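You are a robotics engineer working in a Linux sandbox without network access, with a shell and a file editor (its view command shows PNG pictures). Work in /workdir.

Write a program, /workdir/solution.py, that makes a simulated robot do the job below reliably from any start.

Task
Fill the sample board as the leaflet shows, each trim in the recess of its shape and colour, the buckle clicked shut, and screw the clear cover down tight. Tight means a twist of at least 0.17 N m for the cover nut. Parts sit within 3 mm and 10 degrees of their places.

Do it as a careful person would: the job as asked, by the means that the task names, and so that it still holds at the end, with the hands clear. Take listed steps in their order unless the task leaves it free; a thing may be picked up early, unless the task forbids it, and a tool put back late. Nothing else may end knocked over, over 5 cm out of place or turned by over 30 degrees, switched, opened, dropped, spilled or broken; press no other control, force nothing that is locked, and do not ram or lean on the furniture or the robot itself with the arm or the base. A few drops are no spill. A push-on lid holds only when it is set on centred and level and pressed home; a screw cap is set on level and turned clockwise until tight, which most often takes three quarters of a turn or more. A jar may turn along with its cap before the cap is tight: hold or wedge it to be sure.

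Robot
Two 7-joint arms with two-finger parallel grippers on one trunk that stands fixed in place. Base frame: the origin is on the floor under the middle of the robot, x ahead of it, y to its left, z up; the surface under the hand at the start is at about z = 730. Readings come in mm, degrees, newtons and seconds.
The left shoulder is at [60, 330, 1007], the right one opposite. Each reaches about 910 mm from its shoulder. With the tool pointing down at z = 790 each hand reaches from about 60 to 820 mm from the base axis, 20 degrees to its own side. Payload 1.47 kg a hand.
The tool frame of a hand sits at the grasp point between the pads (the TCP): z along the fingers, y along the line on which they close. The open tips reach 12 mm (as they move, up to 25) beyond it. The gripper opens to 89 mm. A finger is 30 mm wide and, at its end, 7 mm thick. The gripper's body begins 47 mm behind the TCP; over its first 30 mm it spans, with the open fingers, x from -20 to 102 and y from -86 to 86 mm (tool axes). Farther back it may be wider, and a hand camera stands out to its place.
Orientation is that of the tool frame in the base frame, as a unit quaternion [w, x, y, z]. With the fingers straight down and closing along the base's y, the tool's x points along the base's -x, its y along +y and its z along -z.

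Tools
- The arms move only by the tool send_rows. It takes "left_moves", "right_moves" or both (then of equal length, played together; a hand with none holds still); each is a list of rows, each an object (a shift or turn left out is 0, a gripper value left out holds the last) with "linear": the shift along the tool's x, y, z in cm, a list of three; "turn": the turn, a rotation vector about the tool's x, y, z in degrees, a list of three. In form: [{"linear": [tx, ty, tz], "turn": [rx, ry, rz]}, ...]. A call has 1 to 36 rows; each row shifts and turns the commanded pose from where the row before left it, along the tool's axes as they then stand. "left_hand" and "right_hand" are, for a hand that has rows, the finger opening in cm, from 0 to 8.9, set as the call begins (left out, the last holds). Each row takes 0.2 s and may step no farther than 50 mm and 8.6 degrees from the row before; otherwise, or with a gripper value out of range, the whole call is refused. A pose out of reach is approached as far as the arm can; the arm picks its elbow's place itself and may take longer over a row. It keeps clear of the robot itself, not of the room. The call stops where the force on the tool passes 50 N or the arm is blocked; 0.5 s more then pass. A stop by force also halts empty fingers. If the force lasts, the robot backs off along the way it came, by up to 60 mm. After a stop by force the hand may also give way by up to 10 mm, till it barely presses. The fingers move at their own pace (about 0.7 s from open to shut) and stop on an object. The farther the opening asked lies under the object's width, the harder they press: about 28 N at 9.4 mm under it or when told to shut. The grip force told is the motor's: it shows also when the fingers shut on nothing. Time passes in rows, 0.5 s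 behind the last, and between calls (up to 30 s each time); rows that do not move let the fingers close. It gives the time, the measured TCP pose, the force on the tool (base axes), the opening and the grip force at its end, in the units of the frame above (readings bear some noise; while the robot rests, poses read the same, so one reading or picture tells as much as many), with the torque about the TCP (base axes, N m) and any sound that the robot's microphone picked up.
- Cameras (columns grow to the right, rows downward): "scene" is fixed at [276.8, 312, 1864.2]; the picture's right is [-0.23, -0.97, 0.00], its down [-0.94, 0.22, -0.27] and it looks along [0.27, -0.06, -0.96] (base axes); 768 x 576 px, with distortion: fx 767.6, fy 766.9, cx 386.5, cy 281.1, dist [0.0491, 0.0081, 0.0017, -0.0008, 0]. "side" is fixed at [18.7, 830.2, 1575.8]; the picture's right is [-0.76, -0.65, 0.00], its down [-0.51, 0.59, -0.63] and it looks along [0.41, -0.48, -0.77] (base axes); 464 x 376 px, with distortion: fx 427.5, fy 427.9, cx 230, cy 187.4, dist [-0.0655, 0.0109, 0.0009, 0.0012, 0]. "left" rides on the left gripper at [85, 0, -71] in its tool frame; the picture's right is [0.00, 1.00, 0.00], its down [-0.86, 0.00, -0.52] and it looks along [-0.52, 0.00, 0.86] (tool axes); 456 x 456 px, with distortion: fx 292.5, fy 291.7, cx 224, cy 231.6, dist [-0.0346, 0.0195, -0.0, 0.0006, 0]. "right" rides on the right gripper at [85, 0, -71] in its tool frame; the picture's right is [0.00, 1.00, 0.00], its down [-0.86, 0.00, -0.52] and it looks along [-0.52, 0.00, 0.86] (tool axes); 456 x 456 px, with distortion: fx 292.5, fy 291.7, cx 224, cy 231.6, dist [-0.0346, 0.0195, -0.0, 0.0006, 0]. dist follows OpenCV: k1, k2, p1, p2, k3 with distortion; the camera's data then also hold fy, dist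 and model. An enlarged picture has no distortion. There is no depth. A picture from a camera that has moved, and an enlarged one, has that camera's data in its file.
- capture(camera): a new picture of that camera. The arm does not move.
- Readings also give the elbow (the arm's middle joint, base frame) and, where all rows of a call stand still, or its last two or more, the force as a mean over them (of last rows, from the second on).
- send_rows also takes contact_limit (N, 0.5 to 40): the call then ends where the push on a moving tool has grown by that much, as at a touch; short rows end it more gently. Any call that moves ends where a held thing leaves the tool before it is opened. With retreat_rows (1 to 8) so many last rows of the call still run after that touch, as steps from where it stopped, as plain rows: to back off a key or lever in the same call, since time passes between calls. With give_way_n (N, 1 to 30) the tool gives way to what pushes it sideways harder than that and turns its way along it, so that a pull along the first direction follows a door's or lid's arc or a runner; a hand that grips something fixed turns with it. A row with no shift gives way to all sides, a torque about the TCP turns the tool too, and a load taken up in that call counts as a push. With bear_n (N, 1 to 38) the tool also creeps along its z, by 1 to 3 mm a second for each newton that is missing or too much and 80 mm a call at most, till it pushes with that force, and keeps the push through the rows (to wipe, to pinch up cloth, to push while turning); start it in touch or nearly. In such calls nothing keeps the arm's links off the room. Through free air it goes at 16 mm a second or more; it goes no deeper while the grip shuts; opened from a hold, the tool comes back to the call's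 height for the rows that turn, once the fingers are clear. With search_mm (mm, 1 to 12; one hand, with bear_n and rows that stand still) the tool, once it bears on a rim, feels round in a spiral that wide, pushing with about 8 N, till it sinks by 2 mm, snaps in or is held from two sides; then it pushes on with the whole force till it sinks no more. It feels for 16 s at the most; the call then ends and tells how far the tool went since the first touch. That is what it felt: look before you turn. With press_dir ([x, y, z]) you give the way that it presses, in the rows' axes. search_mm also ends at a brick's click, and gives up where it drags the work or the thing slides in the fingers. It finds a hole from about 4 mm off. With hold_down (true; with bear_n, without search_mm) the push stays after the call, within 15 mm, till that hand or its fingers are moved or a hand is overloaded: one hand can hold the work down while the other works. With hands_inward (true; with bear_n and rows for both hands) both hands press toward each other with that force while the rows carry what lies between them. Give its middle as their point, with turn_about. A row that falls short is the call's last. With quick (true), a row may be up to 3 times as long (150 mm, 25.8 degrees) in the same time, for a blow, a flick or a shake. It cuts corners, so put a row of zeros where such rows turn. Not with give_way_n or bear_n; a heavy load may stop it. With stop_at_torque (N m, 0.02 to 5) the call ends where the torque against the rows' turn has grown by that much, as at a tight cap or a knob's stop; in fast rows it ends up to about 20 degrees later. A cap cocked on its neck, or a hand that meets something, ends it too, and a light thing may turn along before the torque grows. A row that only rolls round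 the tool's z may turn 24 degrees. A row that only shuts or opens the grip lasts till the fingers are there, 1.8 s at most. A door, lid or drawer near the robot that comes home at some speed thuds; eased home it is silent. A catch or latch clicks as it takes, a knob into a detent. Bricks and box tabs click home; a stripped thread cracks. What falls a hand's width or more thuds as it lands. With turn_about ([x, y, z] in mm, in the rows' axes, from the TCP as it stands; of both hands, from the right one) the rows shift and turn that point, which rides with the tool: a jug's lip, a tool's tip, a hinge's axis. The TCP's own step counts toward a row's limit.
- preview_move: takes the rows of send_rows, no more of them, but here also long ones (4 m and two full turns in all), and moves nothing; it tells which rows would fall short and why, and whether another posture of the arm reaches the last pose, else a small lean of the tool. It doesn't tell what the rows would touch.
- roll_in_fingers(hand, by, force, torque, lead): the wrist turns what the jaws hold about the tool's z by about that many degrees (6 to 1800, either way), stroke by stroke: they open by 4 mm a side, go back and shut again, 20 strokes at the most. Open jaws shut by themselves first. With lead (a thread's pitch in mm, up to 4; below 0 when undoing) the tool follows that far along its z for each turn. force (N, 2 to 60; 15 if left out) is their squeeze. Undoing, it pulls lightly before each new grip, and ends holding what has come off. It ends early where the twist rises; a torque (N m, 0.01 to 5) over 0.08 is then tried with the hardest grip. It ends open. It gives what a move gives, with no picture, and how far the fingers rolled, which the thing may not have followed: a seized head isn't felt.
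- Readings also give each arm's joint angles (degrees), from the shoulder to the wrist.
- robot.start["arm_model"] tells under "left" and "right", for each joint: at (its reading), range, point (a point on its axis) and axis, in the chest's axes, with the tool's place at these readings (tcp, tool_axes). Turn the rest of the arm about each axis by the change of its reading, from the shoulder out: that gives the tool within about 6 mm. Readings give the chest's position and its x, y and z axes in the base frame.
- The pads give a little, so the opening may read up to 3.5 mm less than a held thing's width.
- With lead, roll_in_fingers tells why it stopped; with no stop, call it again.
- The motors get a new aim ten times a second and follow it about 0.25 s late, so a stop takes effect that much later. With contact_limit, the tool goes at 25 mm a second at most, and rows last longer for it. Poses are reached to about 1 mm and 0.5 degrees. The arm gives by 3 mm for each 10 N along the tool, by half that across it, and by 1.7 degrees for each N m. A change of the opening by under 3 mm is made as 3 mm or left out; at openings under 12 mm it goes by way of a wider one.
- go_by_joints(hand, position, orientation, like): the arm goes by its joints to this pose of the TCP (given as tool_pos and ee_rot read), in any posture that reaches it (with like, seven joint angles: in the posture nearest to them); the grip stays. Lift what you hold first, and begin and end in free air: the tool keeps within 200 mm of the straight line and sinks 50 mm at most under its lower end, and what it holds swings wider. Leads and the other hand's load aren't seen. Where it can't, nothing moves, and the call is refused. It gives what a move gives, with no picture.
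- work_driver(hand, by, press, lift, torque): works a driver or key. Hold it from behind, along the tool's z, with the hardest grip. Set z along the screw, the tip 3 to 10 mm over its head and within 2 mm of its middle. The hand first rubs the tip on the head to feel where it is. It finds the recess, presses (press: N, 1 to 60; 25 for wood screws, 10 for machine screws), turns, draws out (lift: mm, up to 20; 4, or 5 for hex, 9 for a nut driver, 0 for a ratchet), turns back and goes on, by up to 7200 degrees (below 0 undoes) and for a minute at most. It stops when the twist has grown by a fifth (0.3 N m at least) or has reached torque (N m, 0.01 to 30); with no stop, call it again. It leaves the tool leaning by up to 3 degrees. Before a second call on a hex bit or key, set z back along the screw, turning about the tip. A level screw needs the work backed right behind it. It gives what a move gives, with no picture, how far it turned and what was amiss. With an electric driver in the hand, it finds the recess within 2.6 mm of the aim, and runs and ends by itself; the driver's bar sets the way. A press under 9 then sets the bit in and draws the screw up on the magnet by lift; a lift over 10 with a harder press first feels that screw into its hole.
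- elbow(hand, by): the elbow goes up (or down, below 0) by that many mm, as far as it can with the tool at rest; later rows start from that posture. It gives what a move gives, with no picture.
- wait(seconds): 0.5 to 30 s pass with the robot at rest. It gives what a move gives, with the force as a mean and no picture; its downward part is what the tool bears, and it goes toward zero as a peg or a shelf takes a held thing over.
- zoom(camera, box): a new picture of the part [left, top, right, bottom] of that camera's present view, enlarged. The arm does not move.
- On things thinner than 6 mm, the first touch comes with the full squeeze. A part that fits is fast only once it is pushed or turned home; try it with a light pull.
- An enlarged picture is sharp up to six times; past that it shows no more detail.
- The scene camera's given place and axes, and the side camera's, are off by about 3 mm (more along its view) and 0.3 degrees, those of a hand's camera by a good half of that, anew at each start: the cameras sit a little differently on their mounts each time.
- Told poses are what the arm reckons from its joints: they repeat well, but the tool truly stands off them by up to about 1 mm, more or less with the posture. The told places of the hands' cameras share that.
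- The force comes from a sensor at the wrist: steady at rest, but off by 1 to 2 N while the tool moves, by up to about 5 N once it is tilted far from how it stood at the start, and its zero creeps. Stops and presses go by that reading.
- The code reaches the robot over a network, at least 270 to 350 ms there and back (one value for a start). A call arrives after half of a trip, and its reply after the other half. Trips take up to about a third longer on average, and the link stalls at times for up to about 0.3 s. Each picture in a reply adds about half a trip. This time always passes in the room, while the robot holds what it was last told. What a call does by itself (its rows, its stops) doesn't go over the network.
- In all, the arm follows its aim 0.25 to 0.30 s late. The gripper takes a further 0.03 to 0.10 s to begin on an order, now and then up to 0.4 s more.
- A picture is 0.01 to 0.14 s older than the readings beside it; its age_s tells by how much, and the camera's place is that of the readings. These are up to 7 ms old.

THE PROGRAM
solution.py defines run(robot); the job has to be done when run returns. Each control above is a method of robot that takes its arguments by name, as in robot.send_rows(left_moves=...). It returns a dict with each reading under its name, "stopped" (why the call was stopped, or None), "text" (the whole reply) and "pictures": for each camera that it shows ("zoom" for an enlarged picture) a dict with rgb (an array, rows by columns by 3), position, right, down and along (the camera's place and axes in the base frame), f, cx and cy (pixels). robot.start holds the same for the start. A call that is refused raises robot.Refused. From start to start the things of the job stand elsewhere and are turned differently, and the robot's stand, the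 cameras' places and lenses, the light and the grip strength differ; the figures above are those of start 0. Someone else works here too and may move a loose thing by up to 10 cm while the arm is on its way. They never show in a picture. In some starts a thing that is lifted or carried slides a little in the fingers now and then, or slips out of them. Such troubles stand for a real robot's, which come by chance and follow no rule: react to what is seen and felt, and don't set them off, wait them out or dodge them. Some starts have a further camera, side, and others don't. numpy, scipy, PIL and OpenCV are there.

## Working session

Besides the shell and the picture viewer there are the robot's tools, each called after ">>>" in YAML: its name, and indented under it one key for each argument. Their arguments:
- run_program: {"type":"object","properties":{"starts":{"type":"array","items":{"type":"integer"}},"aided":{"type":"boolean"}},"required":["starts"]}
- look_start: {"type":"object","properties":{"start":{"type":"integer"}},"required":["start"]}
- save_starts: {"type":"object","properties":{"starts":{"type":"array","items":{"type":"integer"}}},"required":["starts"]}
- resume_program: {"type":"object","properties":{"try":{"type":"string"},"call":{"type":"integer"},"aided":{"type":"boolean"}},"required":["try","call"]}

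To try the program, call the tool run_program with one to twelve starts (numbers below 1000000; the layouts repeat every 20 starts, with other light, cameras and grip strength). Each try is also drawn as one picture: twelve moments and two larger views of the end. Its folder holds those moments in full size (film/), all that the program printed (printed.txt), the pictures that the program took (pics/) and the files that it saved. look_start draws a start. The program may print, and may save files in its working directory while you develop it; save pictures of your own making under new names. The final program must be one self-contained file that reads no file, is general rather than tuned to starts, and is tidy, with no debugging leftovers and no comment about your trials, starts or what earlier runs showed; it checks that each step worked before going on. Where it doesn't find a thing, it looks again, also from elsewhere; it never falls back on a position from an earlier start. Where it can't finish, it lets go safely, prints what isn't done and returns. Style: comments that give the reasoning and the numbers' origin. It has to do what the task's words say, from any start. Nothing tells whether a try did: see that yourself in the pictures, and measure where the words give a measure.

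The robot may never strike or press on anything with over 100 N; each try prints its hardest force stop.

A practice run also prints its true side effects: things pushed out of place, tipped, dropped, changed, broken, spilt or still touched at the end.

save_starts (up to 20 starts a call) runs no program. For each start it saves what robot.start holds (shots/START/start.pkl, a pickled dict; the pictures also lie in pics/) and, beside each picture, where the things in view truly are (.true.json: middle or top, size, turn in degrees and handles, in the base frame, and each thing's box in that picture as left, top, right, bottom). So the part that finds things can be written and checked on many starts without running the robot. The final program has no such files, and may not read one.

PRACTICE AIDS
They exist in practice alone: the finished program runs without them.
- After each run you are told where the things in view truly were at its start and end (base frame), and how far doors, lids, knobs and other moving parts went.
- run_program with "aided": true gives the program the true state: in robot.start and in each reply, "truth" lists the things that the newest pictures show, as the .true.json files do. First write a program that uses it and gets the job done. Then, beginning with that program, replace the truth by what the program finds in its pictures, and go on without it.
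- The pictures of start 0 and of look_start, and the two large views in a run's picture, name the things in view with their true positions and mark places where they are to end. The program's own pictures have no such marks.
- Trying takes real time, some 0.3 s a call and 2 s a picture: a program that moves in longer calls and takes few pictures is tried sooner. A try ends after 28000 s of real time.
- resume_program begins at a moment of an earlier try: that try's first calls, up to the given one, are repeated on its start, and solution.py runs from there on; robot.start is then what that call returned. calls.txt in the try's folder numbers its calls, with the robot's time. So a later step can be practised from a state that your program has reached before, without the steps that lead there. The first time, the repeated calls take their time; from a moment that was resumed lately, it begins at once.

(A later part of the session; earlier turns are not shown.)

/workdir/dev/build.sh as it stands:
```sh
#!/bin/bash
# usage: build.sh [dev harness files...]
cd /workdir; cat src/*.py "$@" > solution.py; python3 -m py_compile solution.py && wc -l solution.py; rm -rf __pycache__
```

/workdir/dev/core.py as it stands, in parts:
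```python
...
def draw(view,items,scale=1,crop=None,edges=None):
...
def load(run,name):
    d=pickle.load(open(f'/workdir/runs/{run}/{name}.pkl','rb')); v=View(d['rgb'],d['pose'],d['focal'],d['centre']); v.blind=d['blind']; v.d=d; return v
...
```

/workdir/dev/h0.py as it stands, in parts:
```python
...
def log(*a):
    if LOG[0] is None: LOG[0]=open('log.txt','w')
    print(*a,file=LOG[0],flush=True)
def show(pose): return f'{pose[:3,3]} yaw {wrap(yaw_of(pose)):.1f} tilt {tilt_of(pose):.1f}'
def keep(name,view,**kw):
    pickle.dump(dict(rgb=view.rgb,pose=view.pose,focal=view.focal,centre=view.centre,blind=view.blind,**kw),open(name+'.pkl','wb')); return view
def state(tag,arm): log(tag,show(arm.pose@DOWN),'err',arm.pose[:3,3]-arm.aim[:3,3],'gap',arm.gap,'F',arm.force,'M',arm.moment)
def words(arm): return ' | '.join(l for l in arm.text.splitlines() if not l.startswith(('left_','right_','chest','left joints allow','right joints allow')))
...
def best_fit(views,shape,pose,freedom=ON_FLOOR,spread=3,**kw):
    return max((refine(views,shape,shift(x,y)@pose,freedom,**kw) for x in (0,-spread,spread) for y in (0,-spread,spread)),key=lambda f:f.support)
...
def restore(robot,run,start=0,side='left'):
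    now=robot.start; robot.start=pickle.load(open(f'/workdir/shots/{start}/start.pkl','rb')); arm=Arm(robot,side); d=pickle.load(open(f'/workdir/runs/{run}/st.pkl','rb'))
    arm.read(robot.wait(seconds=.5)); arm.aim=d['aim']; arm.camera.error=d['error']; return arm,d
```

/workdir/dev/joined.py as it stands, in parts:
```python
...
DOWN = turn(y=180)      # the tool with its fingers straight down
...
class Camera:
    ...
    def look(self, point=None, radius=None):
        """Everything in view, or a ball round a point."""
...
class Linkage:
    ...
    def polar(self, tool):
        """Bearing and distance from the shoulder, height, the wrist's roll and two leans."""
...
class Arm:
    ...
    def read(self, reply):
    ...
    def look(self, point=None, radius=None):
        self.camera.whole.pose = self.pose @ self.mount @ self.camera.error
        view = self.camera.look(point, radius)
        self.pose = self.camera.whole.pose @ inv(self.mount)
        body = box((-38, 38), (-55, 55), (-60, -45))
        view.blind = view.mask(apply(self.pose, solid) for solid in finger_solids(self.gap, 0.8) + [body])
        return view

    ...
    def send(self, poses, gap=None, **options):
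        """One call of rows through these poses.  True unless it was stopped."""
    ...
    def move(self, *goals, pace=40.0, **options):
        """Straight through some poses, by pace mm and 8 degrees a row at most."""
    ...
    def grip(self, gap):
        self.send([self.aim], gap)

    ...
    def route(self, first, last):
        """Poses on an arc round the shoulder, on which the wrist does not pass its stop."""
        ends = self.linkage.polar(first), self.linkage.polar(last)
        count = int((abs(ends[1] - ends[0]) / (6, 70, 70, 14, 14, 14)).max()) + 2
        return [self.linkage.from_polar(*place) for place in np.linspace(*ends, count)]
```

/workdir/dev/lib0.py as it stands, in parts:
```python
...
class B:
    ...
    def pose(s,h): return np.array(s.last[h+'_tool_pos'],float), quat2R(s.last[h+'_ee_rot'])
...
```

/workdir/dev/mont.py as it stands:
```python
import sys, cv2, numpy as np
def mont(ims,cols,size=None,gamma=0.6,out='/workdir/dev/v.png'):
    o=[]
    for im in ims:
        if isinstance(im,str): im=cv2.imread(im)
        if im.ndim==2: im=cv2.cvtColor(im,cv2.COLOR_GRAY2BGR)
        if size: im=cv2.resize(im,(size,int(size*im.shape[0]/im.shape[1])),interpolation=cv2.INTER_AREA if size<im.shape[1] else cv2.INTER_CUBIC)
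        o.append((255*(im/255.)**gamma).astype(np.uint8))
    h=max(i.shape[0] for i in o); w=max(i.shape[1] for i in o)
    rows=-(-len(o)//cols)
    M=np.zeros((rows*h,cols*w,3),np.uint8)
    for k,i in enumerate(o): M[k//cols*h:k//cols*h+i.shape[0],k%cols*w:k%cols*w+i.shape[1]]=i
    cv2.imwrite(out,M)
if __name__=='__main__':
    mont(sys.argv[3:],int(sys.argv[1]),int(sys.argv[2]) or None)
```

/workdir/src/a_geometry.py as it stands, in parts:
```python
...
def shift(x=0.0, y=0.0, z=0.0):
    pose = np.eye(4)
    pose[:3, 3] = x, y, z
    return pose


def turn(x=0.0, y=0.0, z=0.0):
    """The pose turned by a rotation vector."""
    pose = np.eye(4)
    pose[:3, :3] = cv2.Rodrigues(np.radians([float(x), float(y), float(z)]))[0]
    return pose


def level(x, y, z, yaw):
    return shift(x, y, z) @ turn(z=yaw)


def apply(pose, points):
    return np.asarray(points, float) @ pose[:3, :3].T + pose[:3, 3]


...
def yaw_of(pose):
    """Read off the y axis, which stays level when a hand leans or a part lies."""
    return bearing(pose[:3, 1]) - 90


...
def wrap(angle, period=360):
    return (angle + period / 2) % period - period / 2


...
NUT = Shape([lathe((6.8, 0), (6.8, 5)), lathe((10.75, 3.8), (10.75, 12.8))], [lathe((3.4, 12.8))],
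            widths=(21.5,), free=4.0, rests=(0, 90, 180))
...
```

View /workdir/dev/v.png

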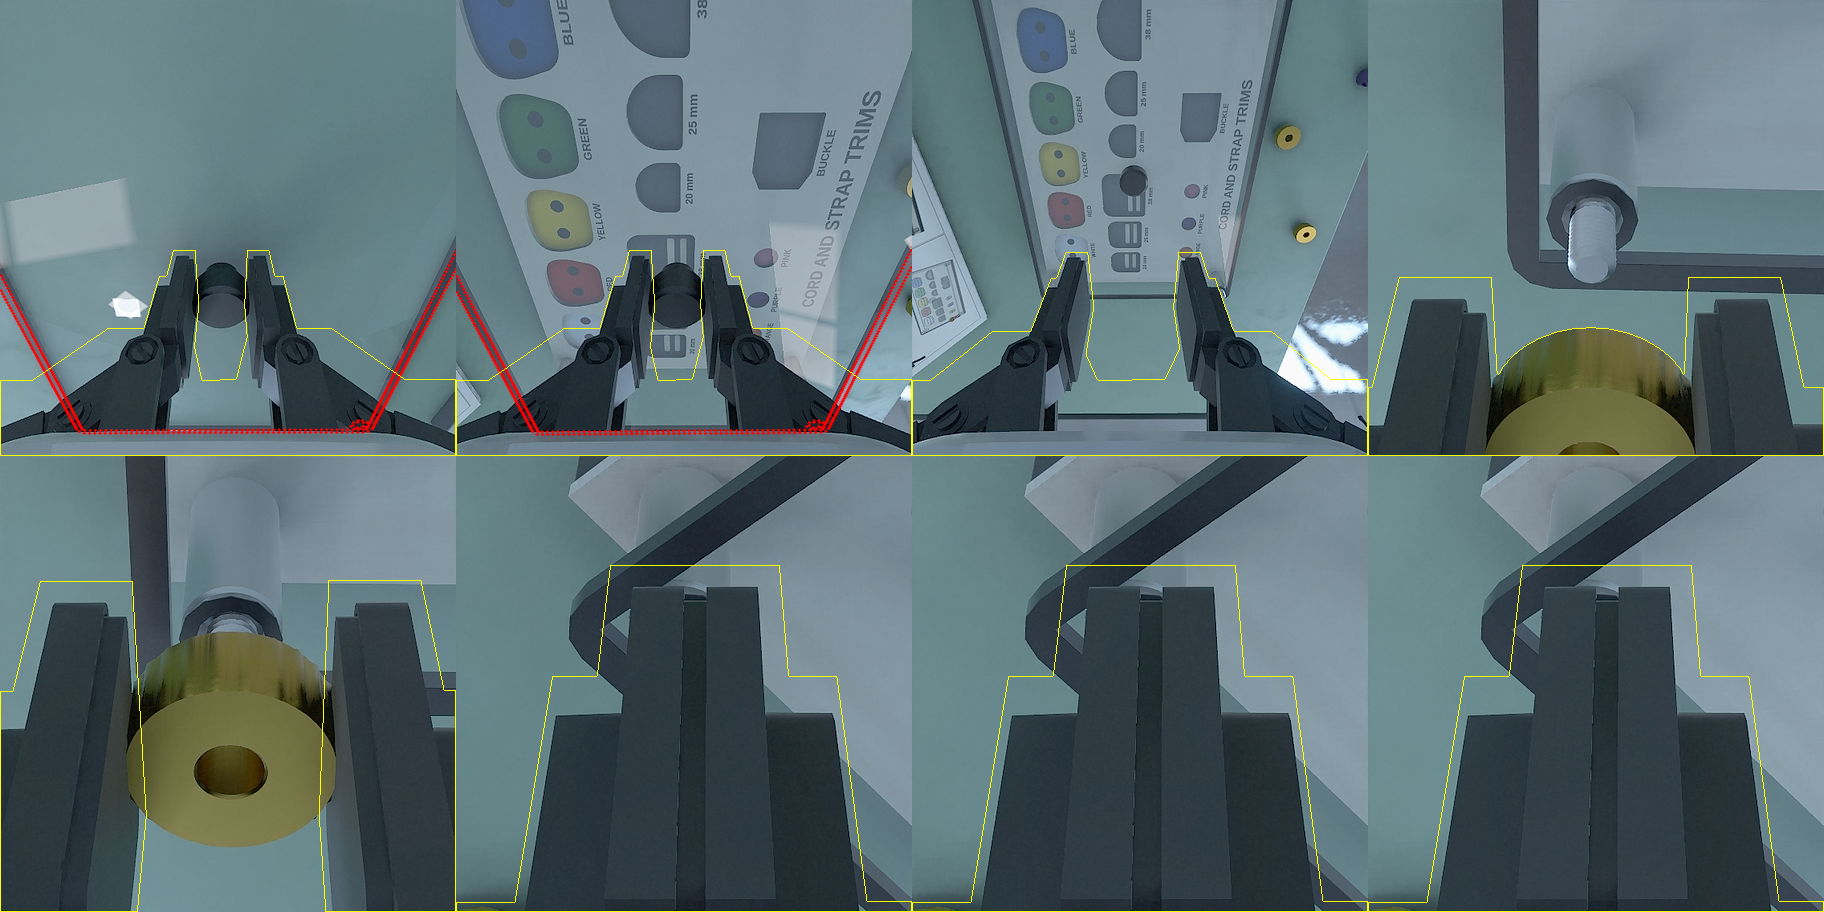

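```bash
cd /workdir; R=runs/012_start0; ls $R/film; tail -16 $R/calls.txt | cut -c1-200; cd dev; python3 mont.py 2 800 $(ls ../$R/film/* | tail -2)
```

```text
00_0s.png
01_7s.png
02_18s.png
03_27s.png
04_40s.png
05_48s.png
06_64s.png
07_69s.png
08_80s.png
09_85s.png
10_114s.png
11_118s.png
58 80.9 s send_rows
59 81.3 s zoom
60 84.0 s send_rows
61 84.4 s zoom
62 85.0 s zoom
63 86.6 s send_rows
64 88.9 s send_rows
65 89.2 s zoom
66 108.3 s roll_in_fingers
67 108.6 s zoom
68 111.2 s roll_in_fingers
69 111.6 s zoom
70 114.1 s roll_in_fingers
71 114.5 s zoom
72 117.2 s roll_in_fingers
73 117.5 s zoom
```

View /workdir/dev/v.png

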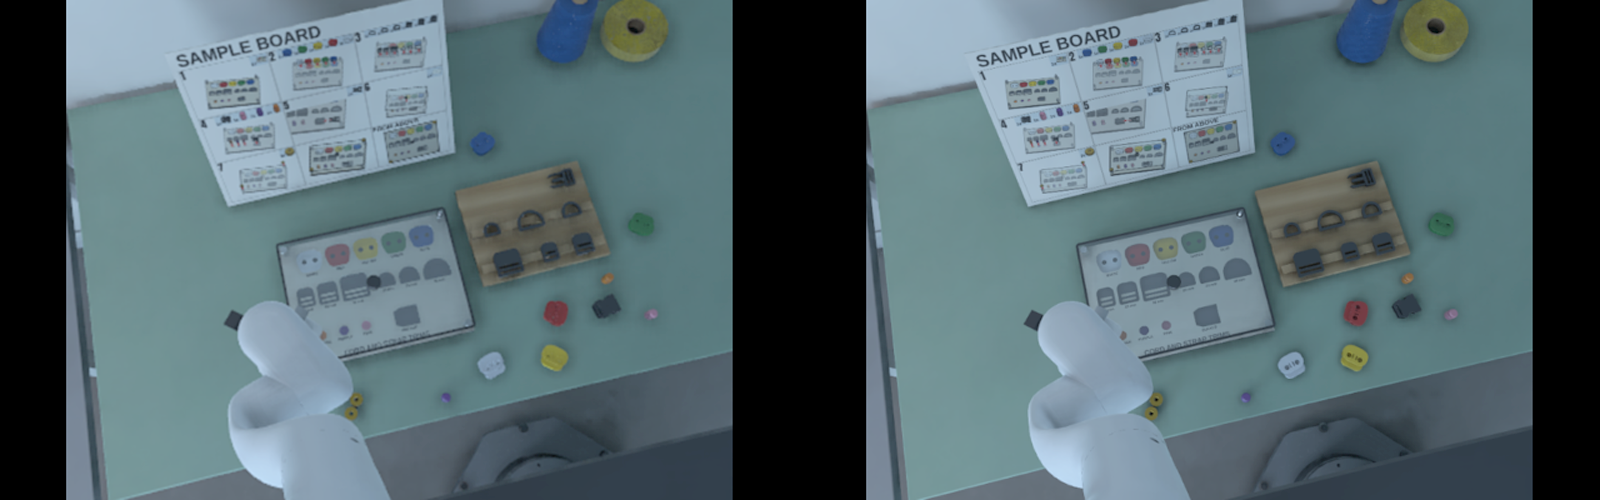

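```bash
cd /workdir; cp dev/e1.py dev/e_cover.py; cat > dev/e1.py <<'E'
def experiment(robot):
    arm,d=restore(robot,'012_start0'); S,held=d['S'],d['held']
    rel=lambda: show(inv(S)@arm.pose@held)
    at=lambda z,yaw: level(*S[:2,3],z,yaw)@inv(held)
    log(arm.linkage.polar(arm.pose),arm.text.splitlines()[-3:])
    arm.move(at(58,180),at(58,260),at(58,350)); log(rel(),[l for l in arm.text.splitlines() if 'allow' in l],arm.joints)
    ok=arm.move(at(48,350),pace=1,contact_limit=3); log(ok,rel())
    arm.send([arm.aim]*3,bear_n=4); log('bear',rel(),arm.force,words(arm))
    for yaw in range(350,60,-60):
        z=(arm.aim@held)[2,3]; arm.send([at(z,yaw-k*7.5) for k in range(1,9)],bear_n=4); log(rel(),arm.force,arm.moment,words(arm)[:200])
    arm.move(shift(z=2.5)@arm.aim,pace=.7,contact_limit=8); log('pull',rel(),arm.force,words(arm)[:100])
    arm.move(shift(z=-1.5)@arm.aim,pace=.7); log('back',rel(),arm.force)
    keep('on',arm.look(apply(S,(0,0,52)),25))
    for k in range(4):
        r=arm.read(robot.roll_in_fingers(hand='left',by=1080,lead=1,torque=.25)); log(words(arm),rel()); state('rolled',arm); keep(f'roll{k}',arm.look(apply(S,(0,0,52)),25))
E
dev/build.sh dev/h0.py dev/e1.py; cat > dev/see.py <<'E'
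from core import *
import os
R=sorted(glob.glob('/workdir/runs/*'))[-1] if not os.path.isdir('/workdir/runs/'+sys.argv[1]) else '/workdir/runs/'+sys.argv.pop(1)
ims=[draw(load(os.path.basename(R),n),[]) for n in sys.argv[1:] if os.path.exists(f'{R}/{n}.pkl')]
mont(ims,min(5,len(ims)),340,1)
E
```

```text
718 solution.py
```

>>> resume_program:
  try: "012_start0"
  call: 65
  aided: true

```text
start 0: the program ran to its end; ended at 324 s after 20 calls; force stops 0; side effects: none; picture: runs/013_start0/film.png
truly, at the start (base frame, mm): sample rope lock middle [346.0, 138.0, 736.0], turned -75.0 degrees; sample rope lock middle [406.0, 9.0, 736.0], turned 149.0 degrees; sample rope lock middle [334.0, 34.0, 736.0], turned -130.0 degrees; sample rope lock middle [524.0, -184.0, 736.0], turned 56.0 degrees; sample rope lock middle [738.0, 49.0, 736.0], turned 119.0 degrees; narrow ladder buckle middle [508.0, -7.0, 753.0], turned -88.0 degrees; medium ladder buckle middle [510.0, -67.0, 753.0], turned -88.0 degrees; wide ladder buckle middle [506.0, 68.0, 753.0], turned -88.0 degrees; narrow strap ring middle [571.0, 79.0, 752.0], turned -88.0 degrees; medium strap ring middle [575.0, -66.0, 752.0], turned -88.0 degrees; wide strap ring middle [573.0, 9.0, 752.0], turned -88.0 degrees; barrel toggle middle [443.0, -93.0, 743.0], turned -92.0 degrees; barrel toggle middle [312.0, 226.0, 743.0], turned 136.0 degrees; barrel toggle middle [367.0, -145.0, 743.0], turned 98.0 degrees; buckle socket middle [396.0, -77.0, 737.0], turned 11.0 degrees; board cover middle [539.0, 604.0, 743.0], turned 3.0 degrees
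truly, at the end (base frame, mm): sample rope lock middle [346.0, 138.0, 736.0], turned -75.0 degrees; sample rope lock middle [406.0, 9.0, 736.0], turned 149.0 degrees; sample rope lock middle [334.0, 34.0, 736.0], turned -130.0 degrees; sample rope lock middle [524.0, -184.0, 736.0], turned 56.0 degrees; sample rope lock middle [738.0, 49.0, 736.0], turned 119.0 degrees; narrow ladder buckle middle [508.0, -7.0, 753.0], turned -88.0 degrees; medium ladder buckle middle [510.0, -67.0, 753.0], turned -88.0 degrees; wide ladder buckle middle [506.0, 68.0, 753.0], turned -88.0 degrees; narrow strap ring middle [571.0, 79.0, 752.0], turned -88.0 degrees; medium strap ring middle [575.0, -66.0, 752.0], turned -88.0 degrees; wide strap ring middle [573.0, 9.0, 752.0], turned -88.0 degrees; barrel toggle middle [443.0, -93.0, 743.0], turned -92.0 degrees; barrel toggle middle [312.0, 226.0, 743.0], turned 136.0 degrees; barrel toggle middle [367.0, -145.0, 743.0], turned 98.0 degrees; buckle socket middle [396.0, -77.0, 737.0], turned 11.0 degrees; board cover middle [517.0, 299.0, 783.0], turned -90.0 degrees
```

```bash
cd /workdir; R=$(ls -d runs/*|tail -1); cut -c1-430 $R/log.txt | sed 's/  */ /g'; cd dev; python3 see.py on roll0 roll1 roll2 roll3
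```

```text
[ 16.37 375.83 82.4 164.09 0.2 -0.54] ['right_elbow: [21.1, -240.1, 1288.0]', 'chest position: [-0.0, -0.0, 1006.9]', 'chest axes: [[1.0, 0.0, 0.0], [0.0, 1.0, 0.0], [0.0, 0.0, 1.0]]']
[-0.01 0.16 57.64] yaw 80.1 tilt 0.0 ["left joints allow a turn about the tool's z of: [320.0, -60.0]"] [-73.5 -3.6 57.5 147.3 5.6 35.1 149.7]
False [ 0.19 0.36 52.14] yaw 79.9 tilt 0.0
bear [ 0.29 -0.24 49.24] yaw 79.9 tilt 0.0 [-0.5 -0.8 -1.8] clock: 100.6
[ 1.06 -0.66 48.94] yaw 20.3 tilt 0.3 [-4.2 -2.1 0.7] [-0.07 0.13 0.03] clock: 103.1
[ 0.17 -0.75 48.64] yaw -39.9 tilt 0.2 [-4.4 -2.5 1.2] [-0.07 0. 0.02] clock: 105.6
[-1.43 0.49 48.24] yaw -99.7 tilt 0.3 [-4.7 -0.9 3.5] [-0.01 0.14 0.02] clock: 108.1
[-1.99 0.91 48.04] yaw -159.8 tilt 0.6 [-5.3 2.1 4.2] [0.03 0.06 0.02] clock: 110.6
[-1.69 1.39 47.74] yaw 140.1 tilt 0.3 [-3.1 5.5 4. ] [0.22 0.03 0.02] clock: 113.2
pull [-0.41 0.57 47.74] yaw 140.3 tilt 0.1 [-0.8 4.1 -2.4] clock: 114.9
back [-0.41 0.57 47.64] yaw 140.2 tilt 0.1 [-2.8 2.4 3.3]
clock: 185.1 | fingers rolled: 1080.0 | strokes: 7 [-0.42 1.25 43.44] yaw 139.6 tilt 0.8
rolled [421.6 436.9 72.4] yaw 49.9 tilt 1.0 err [ 0.6 -0.56 -4.66] gap 32.5 F [0. 0.1 0.2] M [-0.02 -0.01 0. ]
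clock: 258.6 | fingers rolled: 854.0 | strokes: 8 [ 0.27 1.01 39.84] yaw -122.6 tilt 1.1
rolled [421.9 436.3 68.8] yaw 147.7 tilt 0.8 err [ 0.9 -1.16 -8.26] gap 32.5 F [0.1 0.3 0. ] M [-0.04 0.02 0. ]
clock: 292.9 | fingers rolled: 163.0 | strokes: 5 | stopped: the twist at the wrist rose to the torque asked for [ 0.83 1.95 39.74] yaw 49.7 tilt 0.6
rolled [421.8 436.1 68.7] yaw -40.0 tilt 0.5 err [ 0.8 -1.36 -8.36] gap 32.5 F [0.1 0.2 0.4] M [-0.03 0.02 0. ]
clock: 323.2 | fingers rolled: 355.0 | strokes: 4 | stopped: the twist at the wrist rose to the torque asked for [-0.23 0.05 39.74] yaw -124.9 tilt 0.8
rolled [420.7 436.8 68.7] yaw 145.4 tilt 0.6 err [-0.3 -0.66 -8.36] gap 32.5 F [-0.3 0. 0.3] M [ 0. -0.04 0. ]
```

View /workdir/dev/v.png

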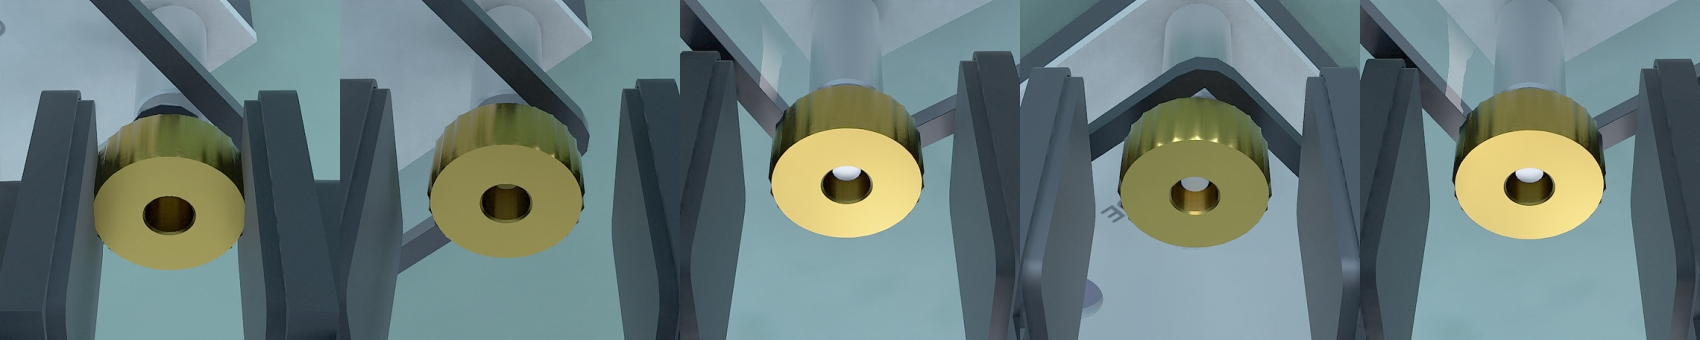

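```bash
cd /workdir; cat > dev/e1.py <<'E'
def experiment(robot):
    arm,d=restore(robot,'012_start0'); S,held=d['S'],d['held']
    rel=lambda: show(inv(S)@arm.pose@held)
    at=lambda z,yaw: level(*S[:2,3],z,yaw)@inv(held)
    arm.move(at(58,180),at(58,260),at(58,350))
    ok=arm.move(at(46,350),pace=1,contact_limit=6); log(ok,rel(),arm.force)
    ok=arm.move(at(46,350),pace=1,contact_limit=6); log(ok,rel(),arm.force)
    z=(arm.pose@held)[2,3]; arm.move(at(z-.8,350)); log(rel(),arm.force)
    for yaw in range(350,60,-100):
        arm.move(*[at(z-.8-(350-yaw+k)/360,yaw-k) for k in range(10,101,10)]); log(rel(),arm.force,arm.moment,words(arm)[:200])
    f=arm.force; arm.move(shift(z=1.8)@arm.aim,pace=.7); log('pull',rel(),arm.force)
    arm.move(shift(z=-1)@arm.aim,pace=.7); log('back',rel(),arm.force); z=(arm.pose@held)[2,3]
    for k in range(9):
        arm.grip(30); arm.send([arm.aim@turn(z=-j*20) for j in range(1,16)])
        v=keep(f'n{k}',arm.look(apply(S,(0,0,52)),20)); f=best_fit([v],NUT,level(*S[:2,3],z,0),(1,1,1,0,0,0),1,reach=1.); log('nut',f.pose[:3,3]-S[:3,3],round(f.support,2),round(z,2))
        arm.move(level(*S[:2,3],z+3+24.9,350)@DOWN); arm.grip(12)
        ok=arm.send([arm.aim@turn(z=j*20) for j in range(1,16)],stop_at_torque=.08); log(ok,show(arm.pose@DOWN),arm.force,arm.moment,words(arm)[:250]); z-=300/360
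        if not ok: break
    for k in range(16):
        arm.send([arm.aim@turn(z=3 if k<10 else 8)]); log(round(yaw_of(arm.pose),1),arm.force,arm.moment,words(arm))
E
dev/build.sh dev/h0.py dev/e1.py
```

```text
723 solution.py
```

>>> resume_program:
  try: "012_start0"
  call: 65
  aided: true

```text
start 0: the program ran to its end; ended at 234 s after 68 calls; force stops 0; side effects: sb nut0 is still touched; picture: runs/014_start0/film.png
truly, at the start (base frame, mm): sample rope lock middle [346.0, 138.0, 736.0], turned -75.0 degrees; sample rope lock middle [406.0, 9.0, 736.0], turned 149.0 degrees; sample rope lock middle [334.0, 34.0, 736.0], turned -130.0 degrees; sample rope lock middle [524.0, -184.0, 736.0], turned 56.0 degrees; sample rope lock middle [738.0, 49.0, 736.0], turned 119.0 degrees; narrow ladder buckle middle [508.0, -7.0, 753.0], turned -88.0 degrees; medium ladder buckle middle [510.0, -67.0, 753.0], turned -88.0 degrees; wide ladder buckle middle [506.0, 68.0, 753.0], turned -88.0 degrees; narrow strap ring middle [571.0, 79.0, 752.0], turned -88.0 degrees; medium strap ring middle [575.0, -66.0, 752.0], turned -88.0 degrees; wide strap ring middle [573.0, 9.0, 752.0], turned -88.0 degrees; barrel toggle middle [443.0, -93.0, 743.0], turned -92.0 degrees; barrel toggle middle [312.0, 226.0, 743.0], turned 136.0 degrees; barrel toggle middle [367.0, -145.0, 743.0], turned 98.0 degrees; buckle socket middle [396.0, -77.0, 737.0], turned 11.0 degrees; board cover middle [539.0, 604.0, 743.0], turned 3.0 degrees
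truly, at the end (base frame, mm): sample rope lock middle [346.0, 138.0, 736.0], turned -75.0 degrees; sample rope lock middle [406.0, 9.0, 736.0], turned 149.0 degrees; sample rope lock middle [334.0, 34.0, 736.0], turned -130.0 degrees; sample rope lock middle [524.0, -184.0, 736.0], turned 56.0 degrees; sample rope lock middle [738.0, 49.0, 736.0], turned 119.0 degrees; narrow ladder buckle middle [508.0, -7.0, 753.0], turned -88.0 degrees; medium ladder buckle middle [510.0, -67.0, 753.0], turned -88.0 degrees; wide ladder buckle middle [506.0, 68.0, 753.0], turned -88.0 degrees; narrow strap ring middle [571.0, 79.0, 752.0], turned -88.0 degrees; medium strap ring middle [575.0, -66.0, 752.0], turned -88.0 degrees; wide strap ring middle [573.0, 9.0, 752.0], turned -88.0 degrees; barrel toggle middle [443.0, -93.0, 743.0], turned -92.0 degrees; barrel toggle middle [312.0, 226.0, 743.0], turned 136.0 degrees; barrel toggle middle [367.0, -145.0, 743.0], turned 98.0 degrees; buckle socket middle [396.0, -77.0, 737.0], turned 11.0 degrees; board cover middle [519.0, 300.0, 784.0], turned -91.0 degrees
```

```bash
cd /workdir; R=$(ls -d runs/*|tail -1); cut -c1-430 $R/log.txt | sed 's/  */ /g'
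```

```text
False [ 0.04 -0.15 52.04] yaw 80.0 tilt 0.1 [-1.9 -0.7 -0.5]
False [ 0.34 0.25 49.44] yaw 80.0 tilt 0.1 [-0.3 -0.2 0.5]
[ 0.34 0.25 49.44] yaw 80.0 tilt 0.1 [-1.8 -0.6 3.6]
[ 0.86 -1.5 48.94] yaw -19.7 tilt 0.3 [-2.2 -2.4 3.7] [-0.01 0.02 0.03] clock: 107.5
[-0.61 -1.81 48.34] yaw -119.7 tilt 0.2 [-3.3 0. 1.1] [ 0.05 -0.03 0.02] clock: 112.4
[-0.82 -0.11 48.04] yaw 140.2 tilt 0.3 [-3.1 0.4 0.9] [ 0. -0.03 0.02] clock: 117.3
pull [-0.92 0.09 48.24] yaw 140.2 tilt 0.3 [-1.5 1.9 -4.9]
back [-0.92 0.19 48.04] yaw 140.2 tilt 0.3 [-2.5 1.6 -2.6]
nut [-0.11 0.12 48.74] 0.95 48.07
True [420.1 437. 75.1] yaw 49.9 tilt 0.3 [-1. 2.5 0.2] [-0.02 -0.03 0.02] clock: 133.7
nut [ 0.16 -0.07 47.9 ] 0.96 47.24
True [419.7 436.6 74.5] yaw 50.2 tilt 0.1 [ 0.1 -0.2 -1.8] [-0.01 -0.03 0. ] clock: 148.4
nut [-0.17 -0.21 46.93] 0.96 46.41
True [419.5 436.4 73.6] yaw 50.1 tilt 0.1 [ 0. 0. -1.8] [-0.04 -0.05 -0.01] clock: 162.6
nut [-0.13 -0.06 46.04] 0.96 45.57
True [419.9 436.7 72.8] yaw 49.7 tilt 0.1 [-3. 1.1 0.6] [ 0.02 -0.12 0. ] clock: 177.5
nut [-0.25 -0.1 45.19] 0.96 44.74
True [420.1 436.8 71.7] yaw 50.1 tilt 0.3 [-2. 3. 0.2] [-0.01 -0.04 0.02] clock: 190.5
nut [-0.13 -0.27 44.31] 0.95 43.91
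True [420.2 436.9 71.2] yaw 49.8 tilt 0.2 [0.2 2.7 0.1] [-0.01 -0.02 0. ] clock: 204.2
nut [-0.41 -0.25 43.7 ] 0.95 43.07
False [419.6 436.2 70.6] yaw -90.2 tilt 0.1 [-0.3 0.8 0.3] [ 0.04 0.07 -0.06] clock: 214.9 | stopped in row 6 (left hand): the torque grew by the amount asked; the commanded pose is now the measured one
-92.8 [-0.1 0.1 0.3] [-0.01 -0.01 0.14] clock: 216.0
-95.7 [-0.1 -0.2 0.2] [ 0.04 -0.01 0.18] clock: 217.1
-98.8 [ 0.2 -0.1 0.3] [-0.01 -0.01 0.18] clock: 218.2
-101.8 [0.1 0.1 0.1] [-0.01 0.02 0.23] clock: 219.3
-104.8 [0. 0.2 0.4] [0.02 0.03 0.2 ] clock: 220.4
-107.6 [-0.2 0.4 0.5] [0.04 0.01 0.2 ] clock: 221.6
-110.7 [-0.3 0.1 0.3] [-0.03 -0.09 0.18] clock: 222.7
-113.9 [0. 0. 0.4] [-0.01 0.01 0.16] clock: 223.8
-116.9 [0.1 0.3 0.4] [-0.05 0. 0.11] clock: 224.8
-119.7 [-0.1 0.1 0.4] [0. 0.04 0.09] clock: 226.0
-128.3 [ 0. -0.1 0.3] [0.03 0.03 0.05] clock: 227.1
-136.0 [-0.4 1.1 0.3] [0.1 0.06 0.07] clock: 229.0
-143.8 [-0.4 1.1 0.4] [0.04 0.02 0.16] clock: 230.2
-151.8 [-0.8 1.3 0.4] [ 0.02 -0.01 0.06] clock: 231.4
-159.9 [-1.7 2.8 0.6] [0.05 0.04 0.08] clock: 232.6
-167.6 [-1.6 3.2 0.4] [0.06 0.03 0.23] clock: 233.7
```

```bash
cd /workdir; grep -n "214.9\|215.0\|215.1" runs/014_start0/calls.txt; tail -1 runs/014_start0/calls.txt; cat > dev/e1.py <<'E'
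def experiment(robot):
    arm,d=restore(robot,'012_start0'); S,held=d['S'],d['held']; arm.aim=arm.pose; home=arm.pose
    def probe(n):
        arm.aim=arm.pose; arm.grip(32); arm.move(*arm.route(arm.aim,home)); keep(n,arm.look(apply(S,(0,0,52)),17))
    probe('p0')
    for k,kw in enumerate((dict(torque=.25,force=60),dict(torque=.25,force=60,lead=.1),dict(torque=.35,force=60,lead=.1),dict(torque=.5,force=60,lead=.1),dict(torque=.8,force=60,lead=.1))):
        r=arm.read(robot.roll_in_fingers(hand='left',by=180,**kw)); log(kw,words(arm),r['left_grip_force']); state('rolled',arm); probe(f'p{k+1}')
        arm.grip(0); log([l for l in arm.text.splitlines() if 'left_grip' in l],arm.gap)
        ok=arm.send([arm.aim@turn(z=j*2) for j in range(1,16)],stop_at_torque=.22); log(ok,arm.moment,words(arm))
E
dev/build.sh dev/h0.py dev/e1.py
```

```text
117:117 214.9 s send_rows
133 233.7 s send_rows
712 solution.py
```

>>> resume_program:
  try: "014_start0"
  call: 117
  aided: true

```text
start 0: the program ran to its end; ended at 365 s after 34 calls; force stops 0; side effects: sb nut0 is still touched; picture: runs/015_start0/film.png
truly, at the start (base frame, mm): sample rope lock middle [346.0, 138.0, 736.0], turned -75.0 degrees; sample rope lock middle [406.0, 9.0, 736.0], turned 149.0 degrees; sample rope lock middle [334.0, 34.0, 736.0], turned -130.0 degrees; sample rope lock middle [524.0, -184.0, 736.0], turned 56.0 degrees; sample rope lock middle [738.0, 49.0, 736.0], turned 119.0 degrees; narrow ladder buckle middle [508.0, -7.0, 753.0], turned -88.0 degrees; medium ladder buckle middle [510.0, -67.0, 753.0], turned -88.0 degrees; wide ladder buckle middle [506.0, 68.0, 753.0], turned -88.0 degrees; narrow strap ring middle [571.0, 79.0, 752.0], turned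 -88.0 degrees; medium strap ring middle [575.0, -66.0, 752.0], turned -88.0 degrees; wide strap ring middle [573.0, 9.0, 752.0], turned -88.0 degrees; barrel toggle middle [443.0, -93.0, 743.0], turned -92.0 degrees; barrel toggle middle [312.0, 226.0, 743.0], turned 136.0 degrees; barrel toggle middle [367.0, -145.0, 743.0], turned 98.0 degrees; buckle socket middle [396.0, -77.0, 737.0], turned 11.0 degrees; board cover middle [539.0, 604.0, 743.0], turned 3.0 degrees
truly, at the end (base frame, mm): sample rope lock middle [346.0, 138.0, 736.0], turned -75.0 degrees; sample rope lock middle [406.0, 9.0, 736.0], turned 149.0 degrees; sample rope lock middle [334.0, 34.0, 736.0], turned -130.0 degrees; sample rope lock middle [524.0, -184.0, 736.0], turned 56.0 degrees; sample rope lock middle [738.0, 49.0, 736.0], turned 119.0 degrees; narrow ladder buckle middle [508.0, -7.0, 753.0], turned -88.0 degrees; medium ladder buckle middle [510.0, -67.0, 753.0], turned -88.0 degrees; wide ladder buckle middle [506.0, 68.0, 753.0], turned -88.0 degrees; narrow strap ring middle [571.0, 79.0, 752.0], turned -88.0 degrees; medium strap ring middle [575.0, -66.0, 752.0], turned -88.0 degrees; wide strap ring middle [573.0, 9.0, 752.0], turned -88.0 degrees; barrel toggle middle [443.0, -93.0, 743.0], turned -92.0 degrees; barrel toggle middle [312.0, 226.0, 743.0], turned 136.0 degrees; barrel toggle middle [367.0, -145.0, 743.0], turned 98.0 degrees; buckle socket middle [396.0, -77.0, 737.0], turned 11.0 degrees; board cover middle [516.0, 300.0, 783.0], turned -90.0 degrees
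```

```bash
cd /workdir; R=$(ls -d runs/*|tail -1); cut -c1-430 $R/log.txt | sed 's/  */ /g'; cd dev; python3 see.py p0 p1 p2 p3 p4 p5
```

```text
{'torque': 0.25, 'force': 60} clock: 249.2 | fingers rolled: 180.0 | strokes: 5 0.0
rolled [420. 436.7 69. ] yaw 71.0 tilt 0.1 err [ 0.1 0.5 -1.7] gap 32.5 F [-0.1 -0.1 0.3] M [ 0.01 -0.02 0.01]
['left_grip_force: 27.5'] 22.0
False [-0.04 -0.03 -0.06] clock: 263.0 | stopped in row 10 (left hand): the torque grew by the amount asked; the commanded pose is now the measured one
{'torque': 0.25, 'force': 60, 'lead': 0.1} clock: 281.1 | fingers rolled: 180.0 | strokes: 3 0.1
rolled [419.4 435.2 71.5] yaw 72.6 tilt 0.3 err [-0.6 -1.6 -0.5] gap 32.5 F [-0.4 0.3 0. ] M [-0.05 -0.05 0. ]
['left_grip_force: 27.8'] 22.0
False [-0.05 0.01 -0.01] clock: 295.5 | stopped in row 10 (left hand): the torque grew by the amount asked; the commanded pose is now the measured one
{'torque': 0.35, 'force': 60, 'lead': 0.1} clock: 305.1 | fingers rolled: 180.0 | strokes: 2 0.0
rolled [419.6 436. 72. ] yaw 71.0 tilt 0.3 err [ 0.4 0.3 -0.3] gap 32.9 F [-0.1 0.2 0. ] M [-0.02 -0.03 -0.01]
['left_grip_force: 27.5'] 22.0
True [-0.01 0.07 0.15] clock: 320.3
{'torque': 0.5, 'force': 60, 'lead': 0.1} clock: 328.8 | fingers rolled: 180.0 | strokes: 2 0.0
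rolled [419.8 435.9 72.5] yaw 60.4 tilt 0.1 err [ 0.11 -0.12 1.07] gap 32.9 F [-0.3 0.4 0.2] M [-0.05 -0.05 -0.01]
['left_grip_force: 28.1'] 22.0
False [-0.06 -0.07 0. ] clock: 343.1 | stopped in row 12 (left hand): the torque grew by the amount asked; the commanded pose is now the measured one
{'torque': 0.8, 'force': 60, 'lead': 0.1} clock: 351.2 | fingers rolled: 180.0 | strokes: 2 0.0
rolled [420.2 436.3 68.9] yaw 68.2 tilt 0.3 err [ 0.4 0.4 -0.3] gap 32.5 F [-0.2 0.3 0.1] M [-0.05 -0.03 -0.01]
['left_grip_force: 27.8'] 22.0
False [-0.1 -0.07 -0.02] clock: 365.1 | stopped in row 11 (left hand): the torque grew by the amount asked; the commanded pose is now the measured one
```

View /workdir/dev/v.png

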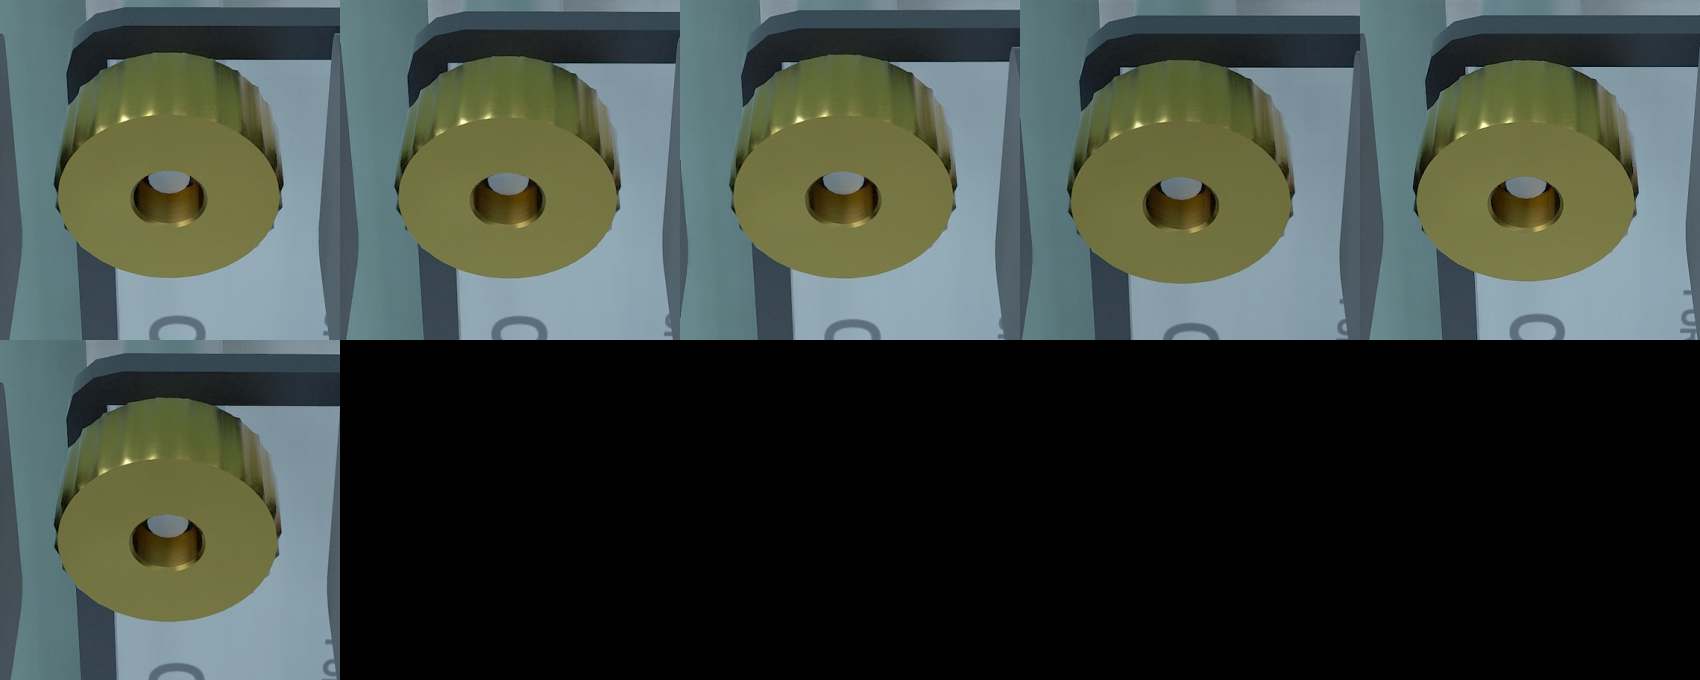

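```bash
cd /workdir; cat > dev/e1.py <<'E'
def experiment(robot):
    arm,d=restore(robot,'012_start0'); S,held=d['S'],d['held']; arm.aim=arm.pose; home=arm.pose
    def back(dz=0):
        arm.grip(32); arm.move(*arm.route(arm.aim,shift(z=dz)@home))
    back()
    for step in (2,8,20):
        for lim in (.02,.04,.06):
            ok=arm.send([arm.aim@turn(z=j*step) for j in range(1,70//step+2)],stop_at_torque=lim); log('free',step,lim,ok); arm.move(*arm.route(arm.aim,home))
    for step,dz in ((2,0),(8,0),(20,0),(8,-2),(8,4)):
        for lim in (.2,.24,.28,.32,.38,.45):
            back(dz); arm.grip(0); a=yaw_of(arm.pose)
            ok=arm.send([arm.aim@turn(z=j*step) for j in range(1,70//step+2)],stop_at_torque=lim); log(step,dz,lim,'slipped' if ok else 'reached',round(wrap(a-yaw_of(arm.pose))),arm.moment[2],arm.gap,'heard' in arm.text)
            if ok: break
    back(); arm.grip(0); o=[]
    for k in range(24): arm.send([arm.aim@turn(z=2.5)]); o.append((arm.moment[2],arm.gap))
    log(np.array(o).T)
E
dev/build.sh dev/h0.py dev/e1.py
```

```text
719 solution.py
```

>>> resume_program:
  try: "014_start0"
  call: 117
  aided: true

```text
start 0: the program ran to its end; ended at 444 s after 112 calls; force stops 0; side effects: sb nut0 is still touched; picture: runs/016_start0/film.png
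truly, at the start (base frame, mm): sample rope lock middle [346.0, 138.0, 736.0], turned -75.0 degrees; sample rope lock middle [406.0, 9.0, 736.0], turned 149.0 degrees; sample rope lock middle [334.0, 34.0, 736.0], turned -130.0 degrees; sample rope lock middle [524.0, -184.0, 736.0], turned 56.0 degrees; sample rope lock middle [738.0, 49.0, 736.0], turned 119.0 degrees; narrow ladder buckle middle [508.0, -7.0, 753.0], turned -88.0 degrees; medium ladder buckle middle [510.0, -67.0, 753.0], turned -88.0 degrees; wide ladder buckle middle [506.0, 68.0, 753.0], turned -88.0 degrees; narrow strap ring middle [571.0, 79.0, 752.0], turned -88.0 degrees; medium strap ring middle [575.0, -66.0, 752.0], turned -88.0 degrees; wide strap ring middle [573.0, 9.0, 752.0], turned -88.0 degrees; barrel toggle middle [443.0, -93.0, 743.0], turned -92.0 degrees; barrel toggle middle [312.0, 226.0, 743.0], turned 136.0 degrees; barrel toggle middle [367.0, -145.0, 743.0], turned 98.0 degrees; buckle socket middle [396.0, -77.0, 737.0], turned 11.0 degrees; board cover middle [539.0, 604.0, 743.0], turned 3.0 degrees
truly, at the end (base frame, mm): sample rope lock middle [346.0, 138.0, 736.0], turned -75.0 degrees; sample rope lock middle [406.0, 9.0, 736.0], turned 149.0 degrees; sample rope lock middle [334.0, 34.0, 736.0], turned -130.0 degrees; sample rope lock middle [524.0, -184.0, 736.0], turned 56.0 degrees; sample rope lock middle [738.0, 49.0, 736.0], turned 119.0 degrees; narrow ladder buckle middle [508.0, -7.0, 753.0], turned -88.0 degrees; medium ladder buckle middle [510.0, -67.0, 753.0], turned -88.0 degrees; wide ladder buckle middle [506.0, 68.0, 753.0], turned -88.0 degrees; narrow strap ring middle [571.0, 79.0, 752.0], turned -88.0 degrees; medium strap ring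 middle [575.0, -66.0, 752.0], turned -88.0 degrees; wide strap ring middle [573.0, 9.0, 752.0], turned -88.0 degrees; barrel toggle middle [443.0, -93.0, 743.0], turned -92.0 degrees; barrel toggle middle [312.0, 226.0, 743.0], turned 136.0 degrees; barrel toggle middle [367.0, -145.0, 743.0], turned 98.0 degrees; buckle socket middle [396.0, -77.0, 737.0], turned 11.0 degrees; board cover middle [517.0, 300.0, 784.0], turned -90.0 degrees
```

```bash
cd /workdir; R=$(ls -d runs/*|tail -1); cut -c1-430 $R/log.txt | sed 's/  */ /g'
```

```text
free 2 0.02 True
free 2 0.04 True
free 2 0.06 True
free 8 0.02 False
free 8 0.04 True
free 8 0.06 True
free 20 0.02 False
free 20 0.04 True
free 20 0.06 True
2 0 0.2 reached 6 -0.1 21.3 False
2 0 0.24 reached 12 -0.04 21.7 False
2 0 0.28 slipped 72 0.04 21.3 False
8 0 0.2 reached 16 -0.06 21.7 False
8 0 0.24 reached 16 -0.06 21.7 False
8 0 0.28 slipped 72 0.04 21.3 False
20 0 0.2 reached 22 -0.02 21.7 False
20 0 0.24 reached 23 -0.04 21.7 False
20 0 0.28 slipped 80 0.19 21.7 False
8 -2 0.2 reached 17 -0.08 21.3 False
8 -2 0.24 reached 19 -0.05 21.7 False
8 -2 0.28 slipped 72 0.06 21.7 False
8 4 0.2 reached 19 -0.02 21.7 False
8 4 0.24 reached 18 -0.03 21.7 False
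8 4 0.28 reached 21 -0.05 21.7 False
8 4 0.32 slipped 72 0.0 21.7 False
[[ 0.13 0.1 0.09 0.05 0.03 0.11 0.18 0.24 0.25 0.21 0.2 0.18 0.13 0.09 0.09 0.07 0.03 0.08 0.11 0.02 0.23 0.21 0.2 0.17]
 [22. 22. 22. 21.7 21.7 21.3 21.3 21.7 21.7 21.7 22. 22. 22. 22. 22. 21.7 21.7 21.3 21.3 21.7 21.7 21.7 22. 22. ]]
```

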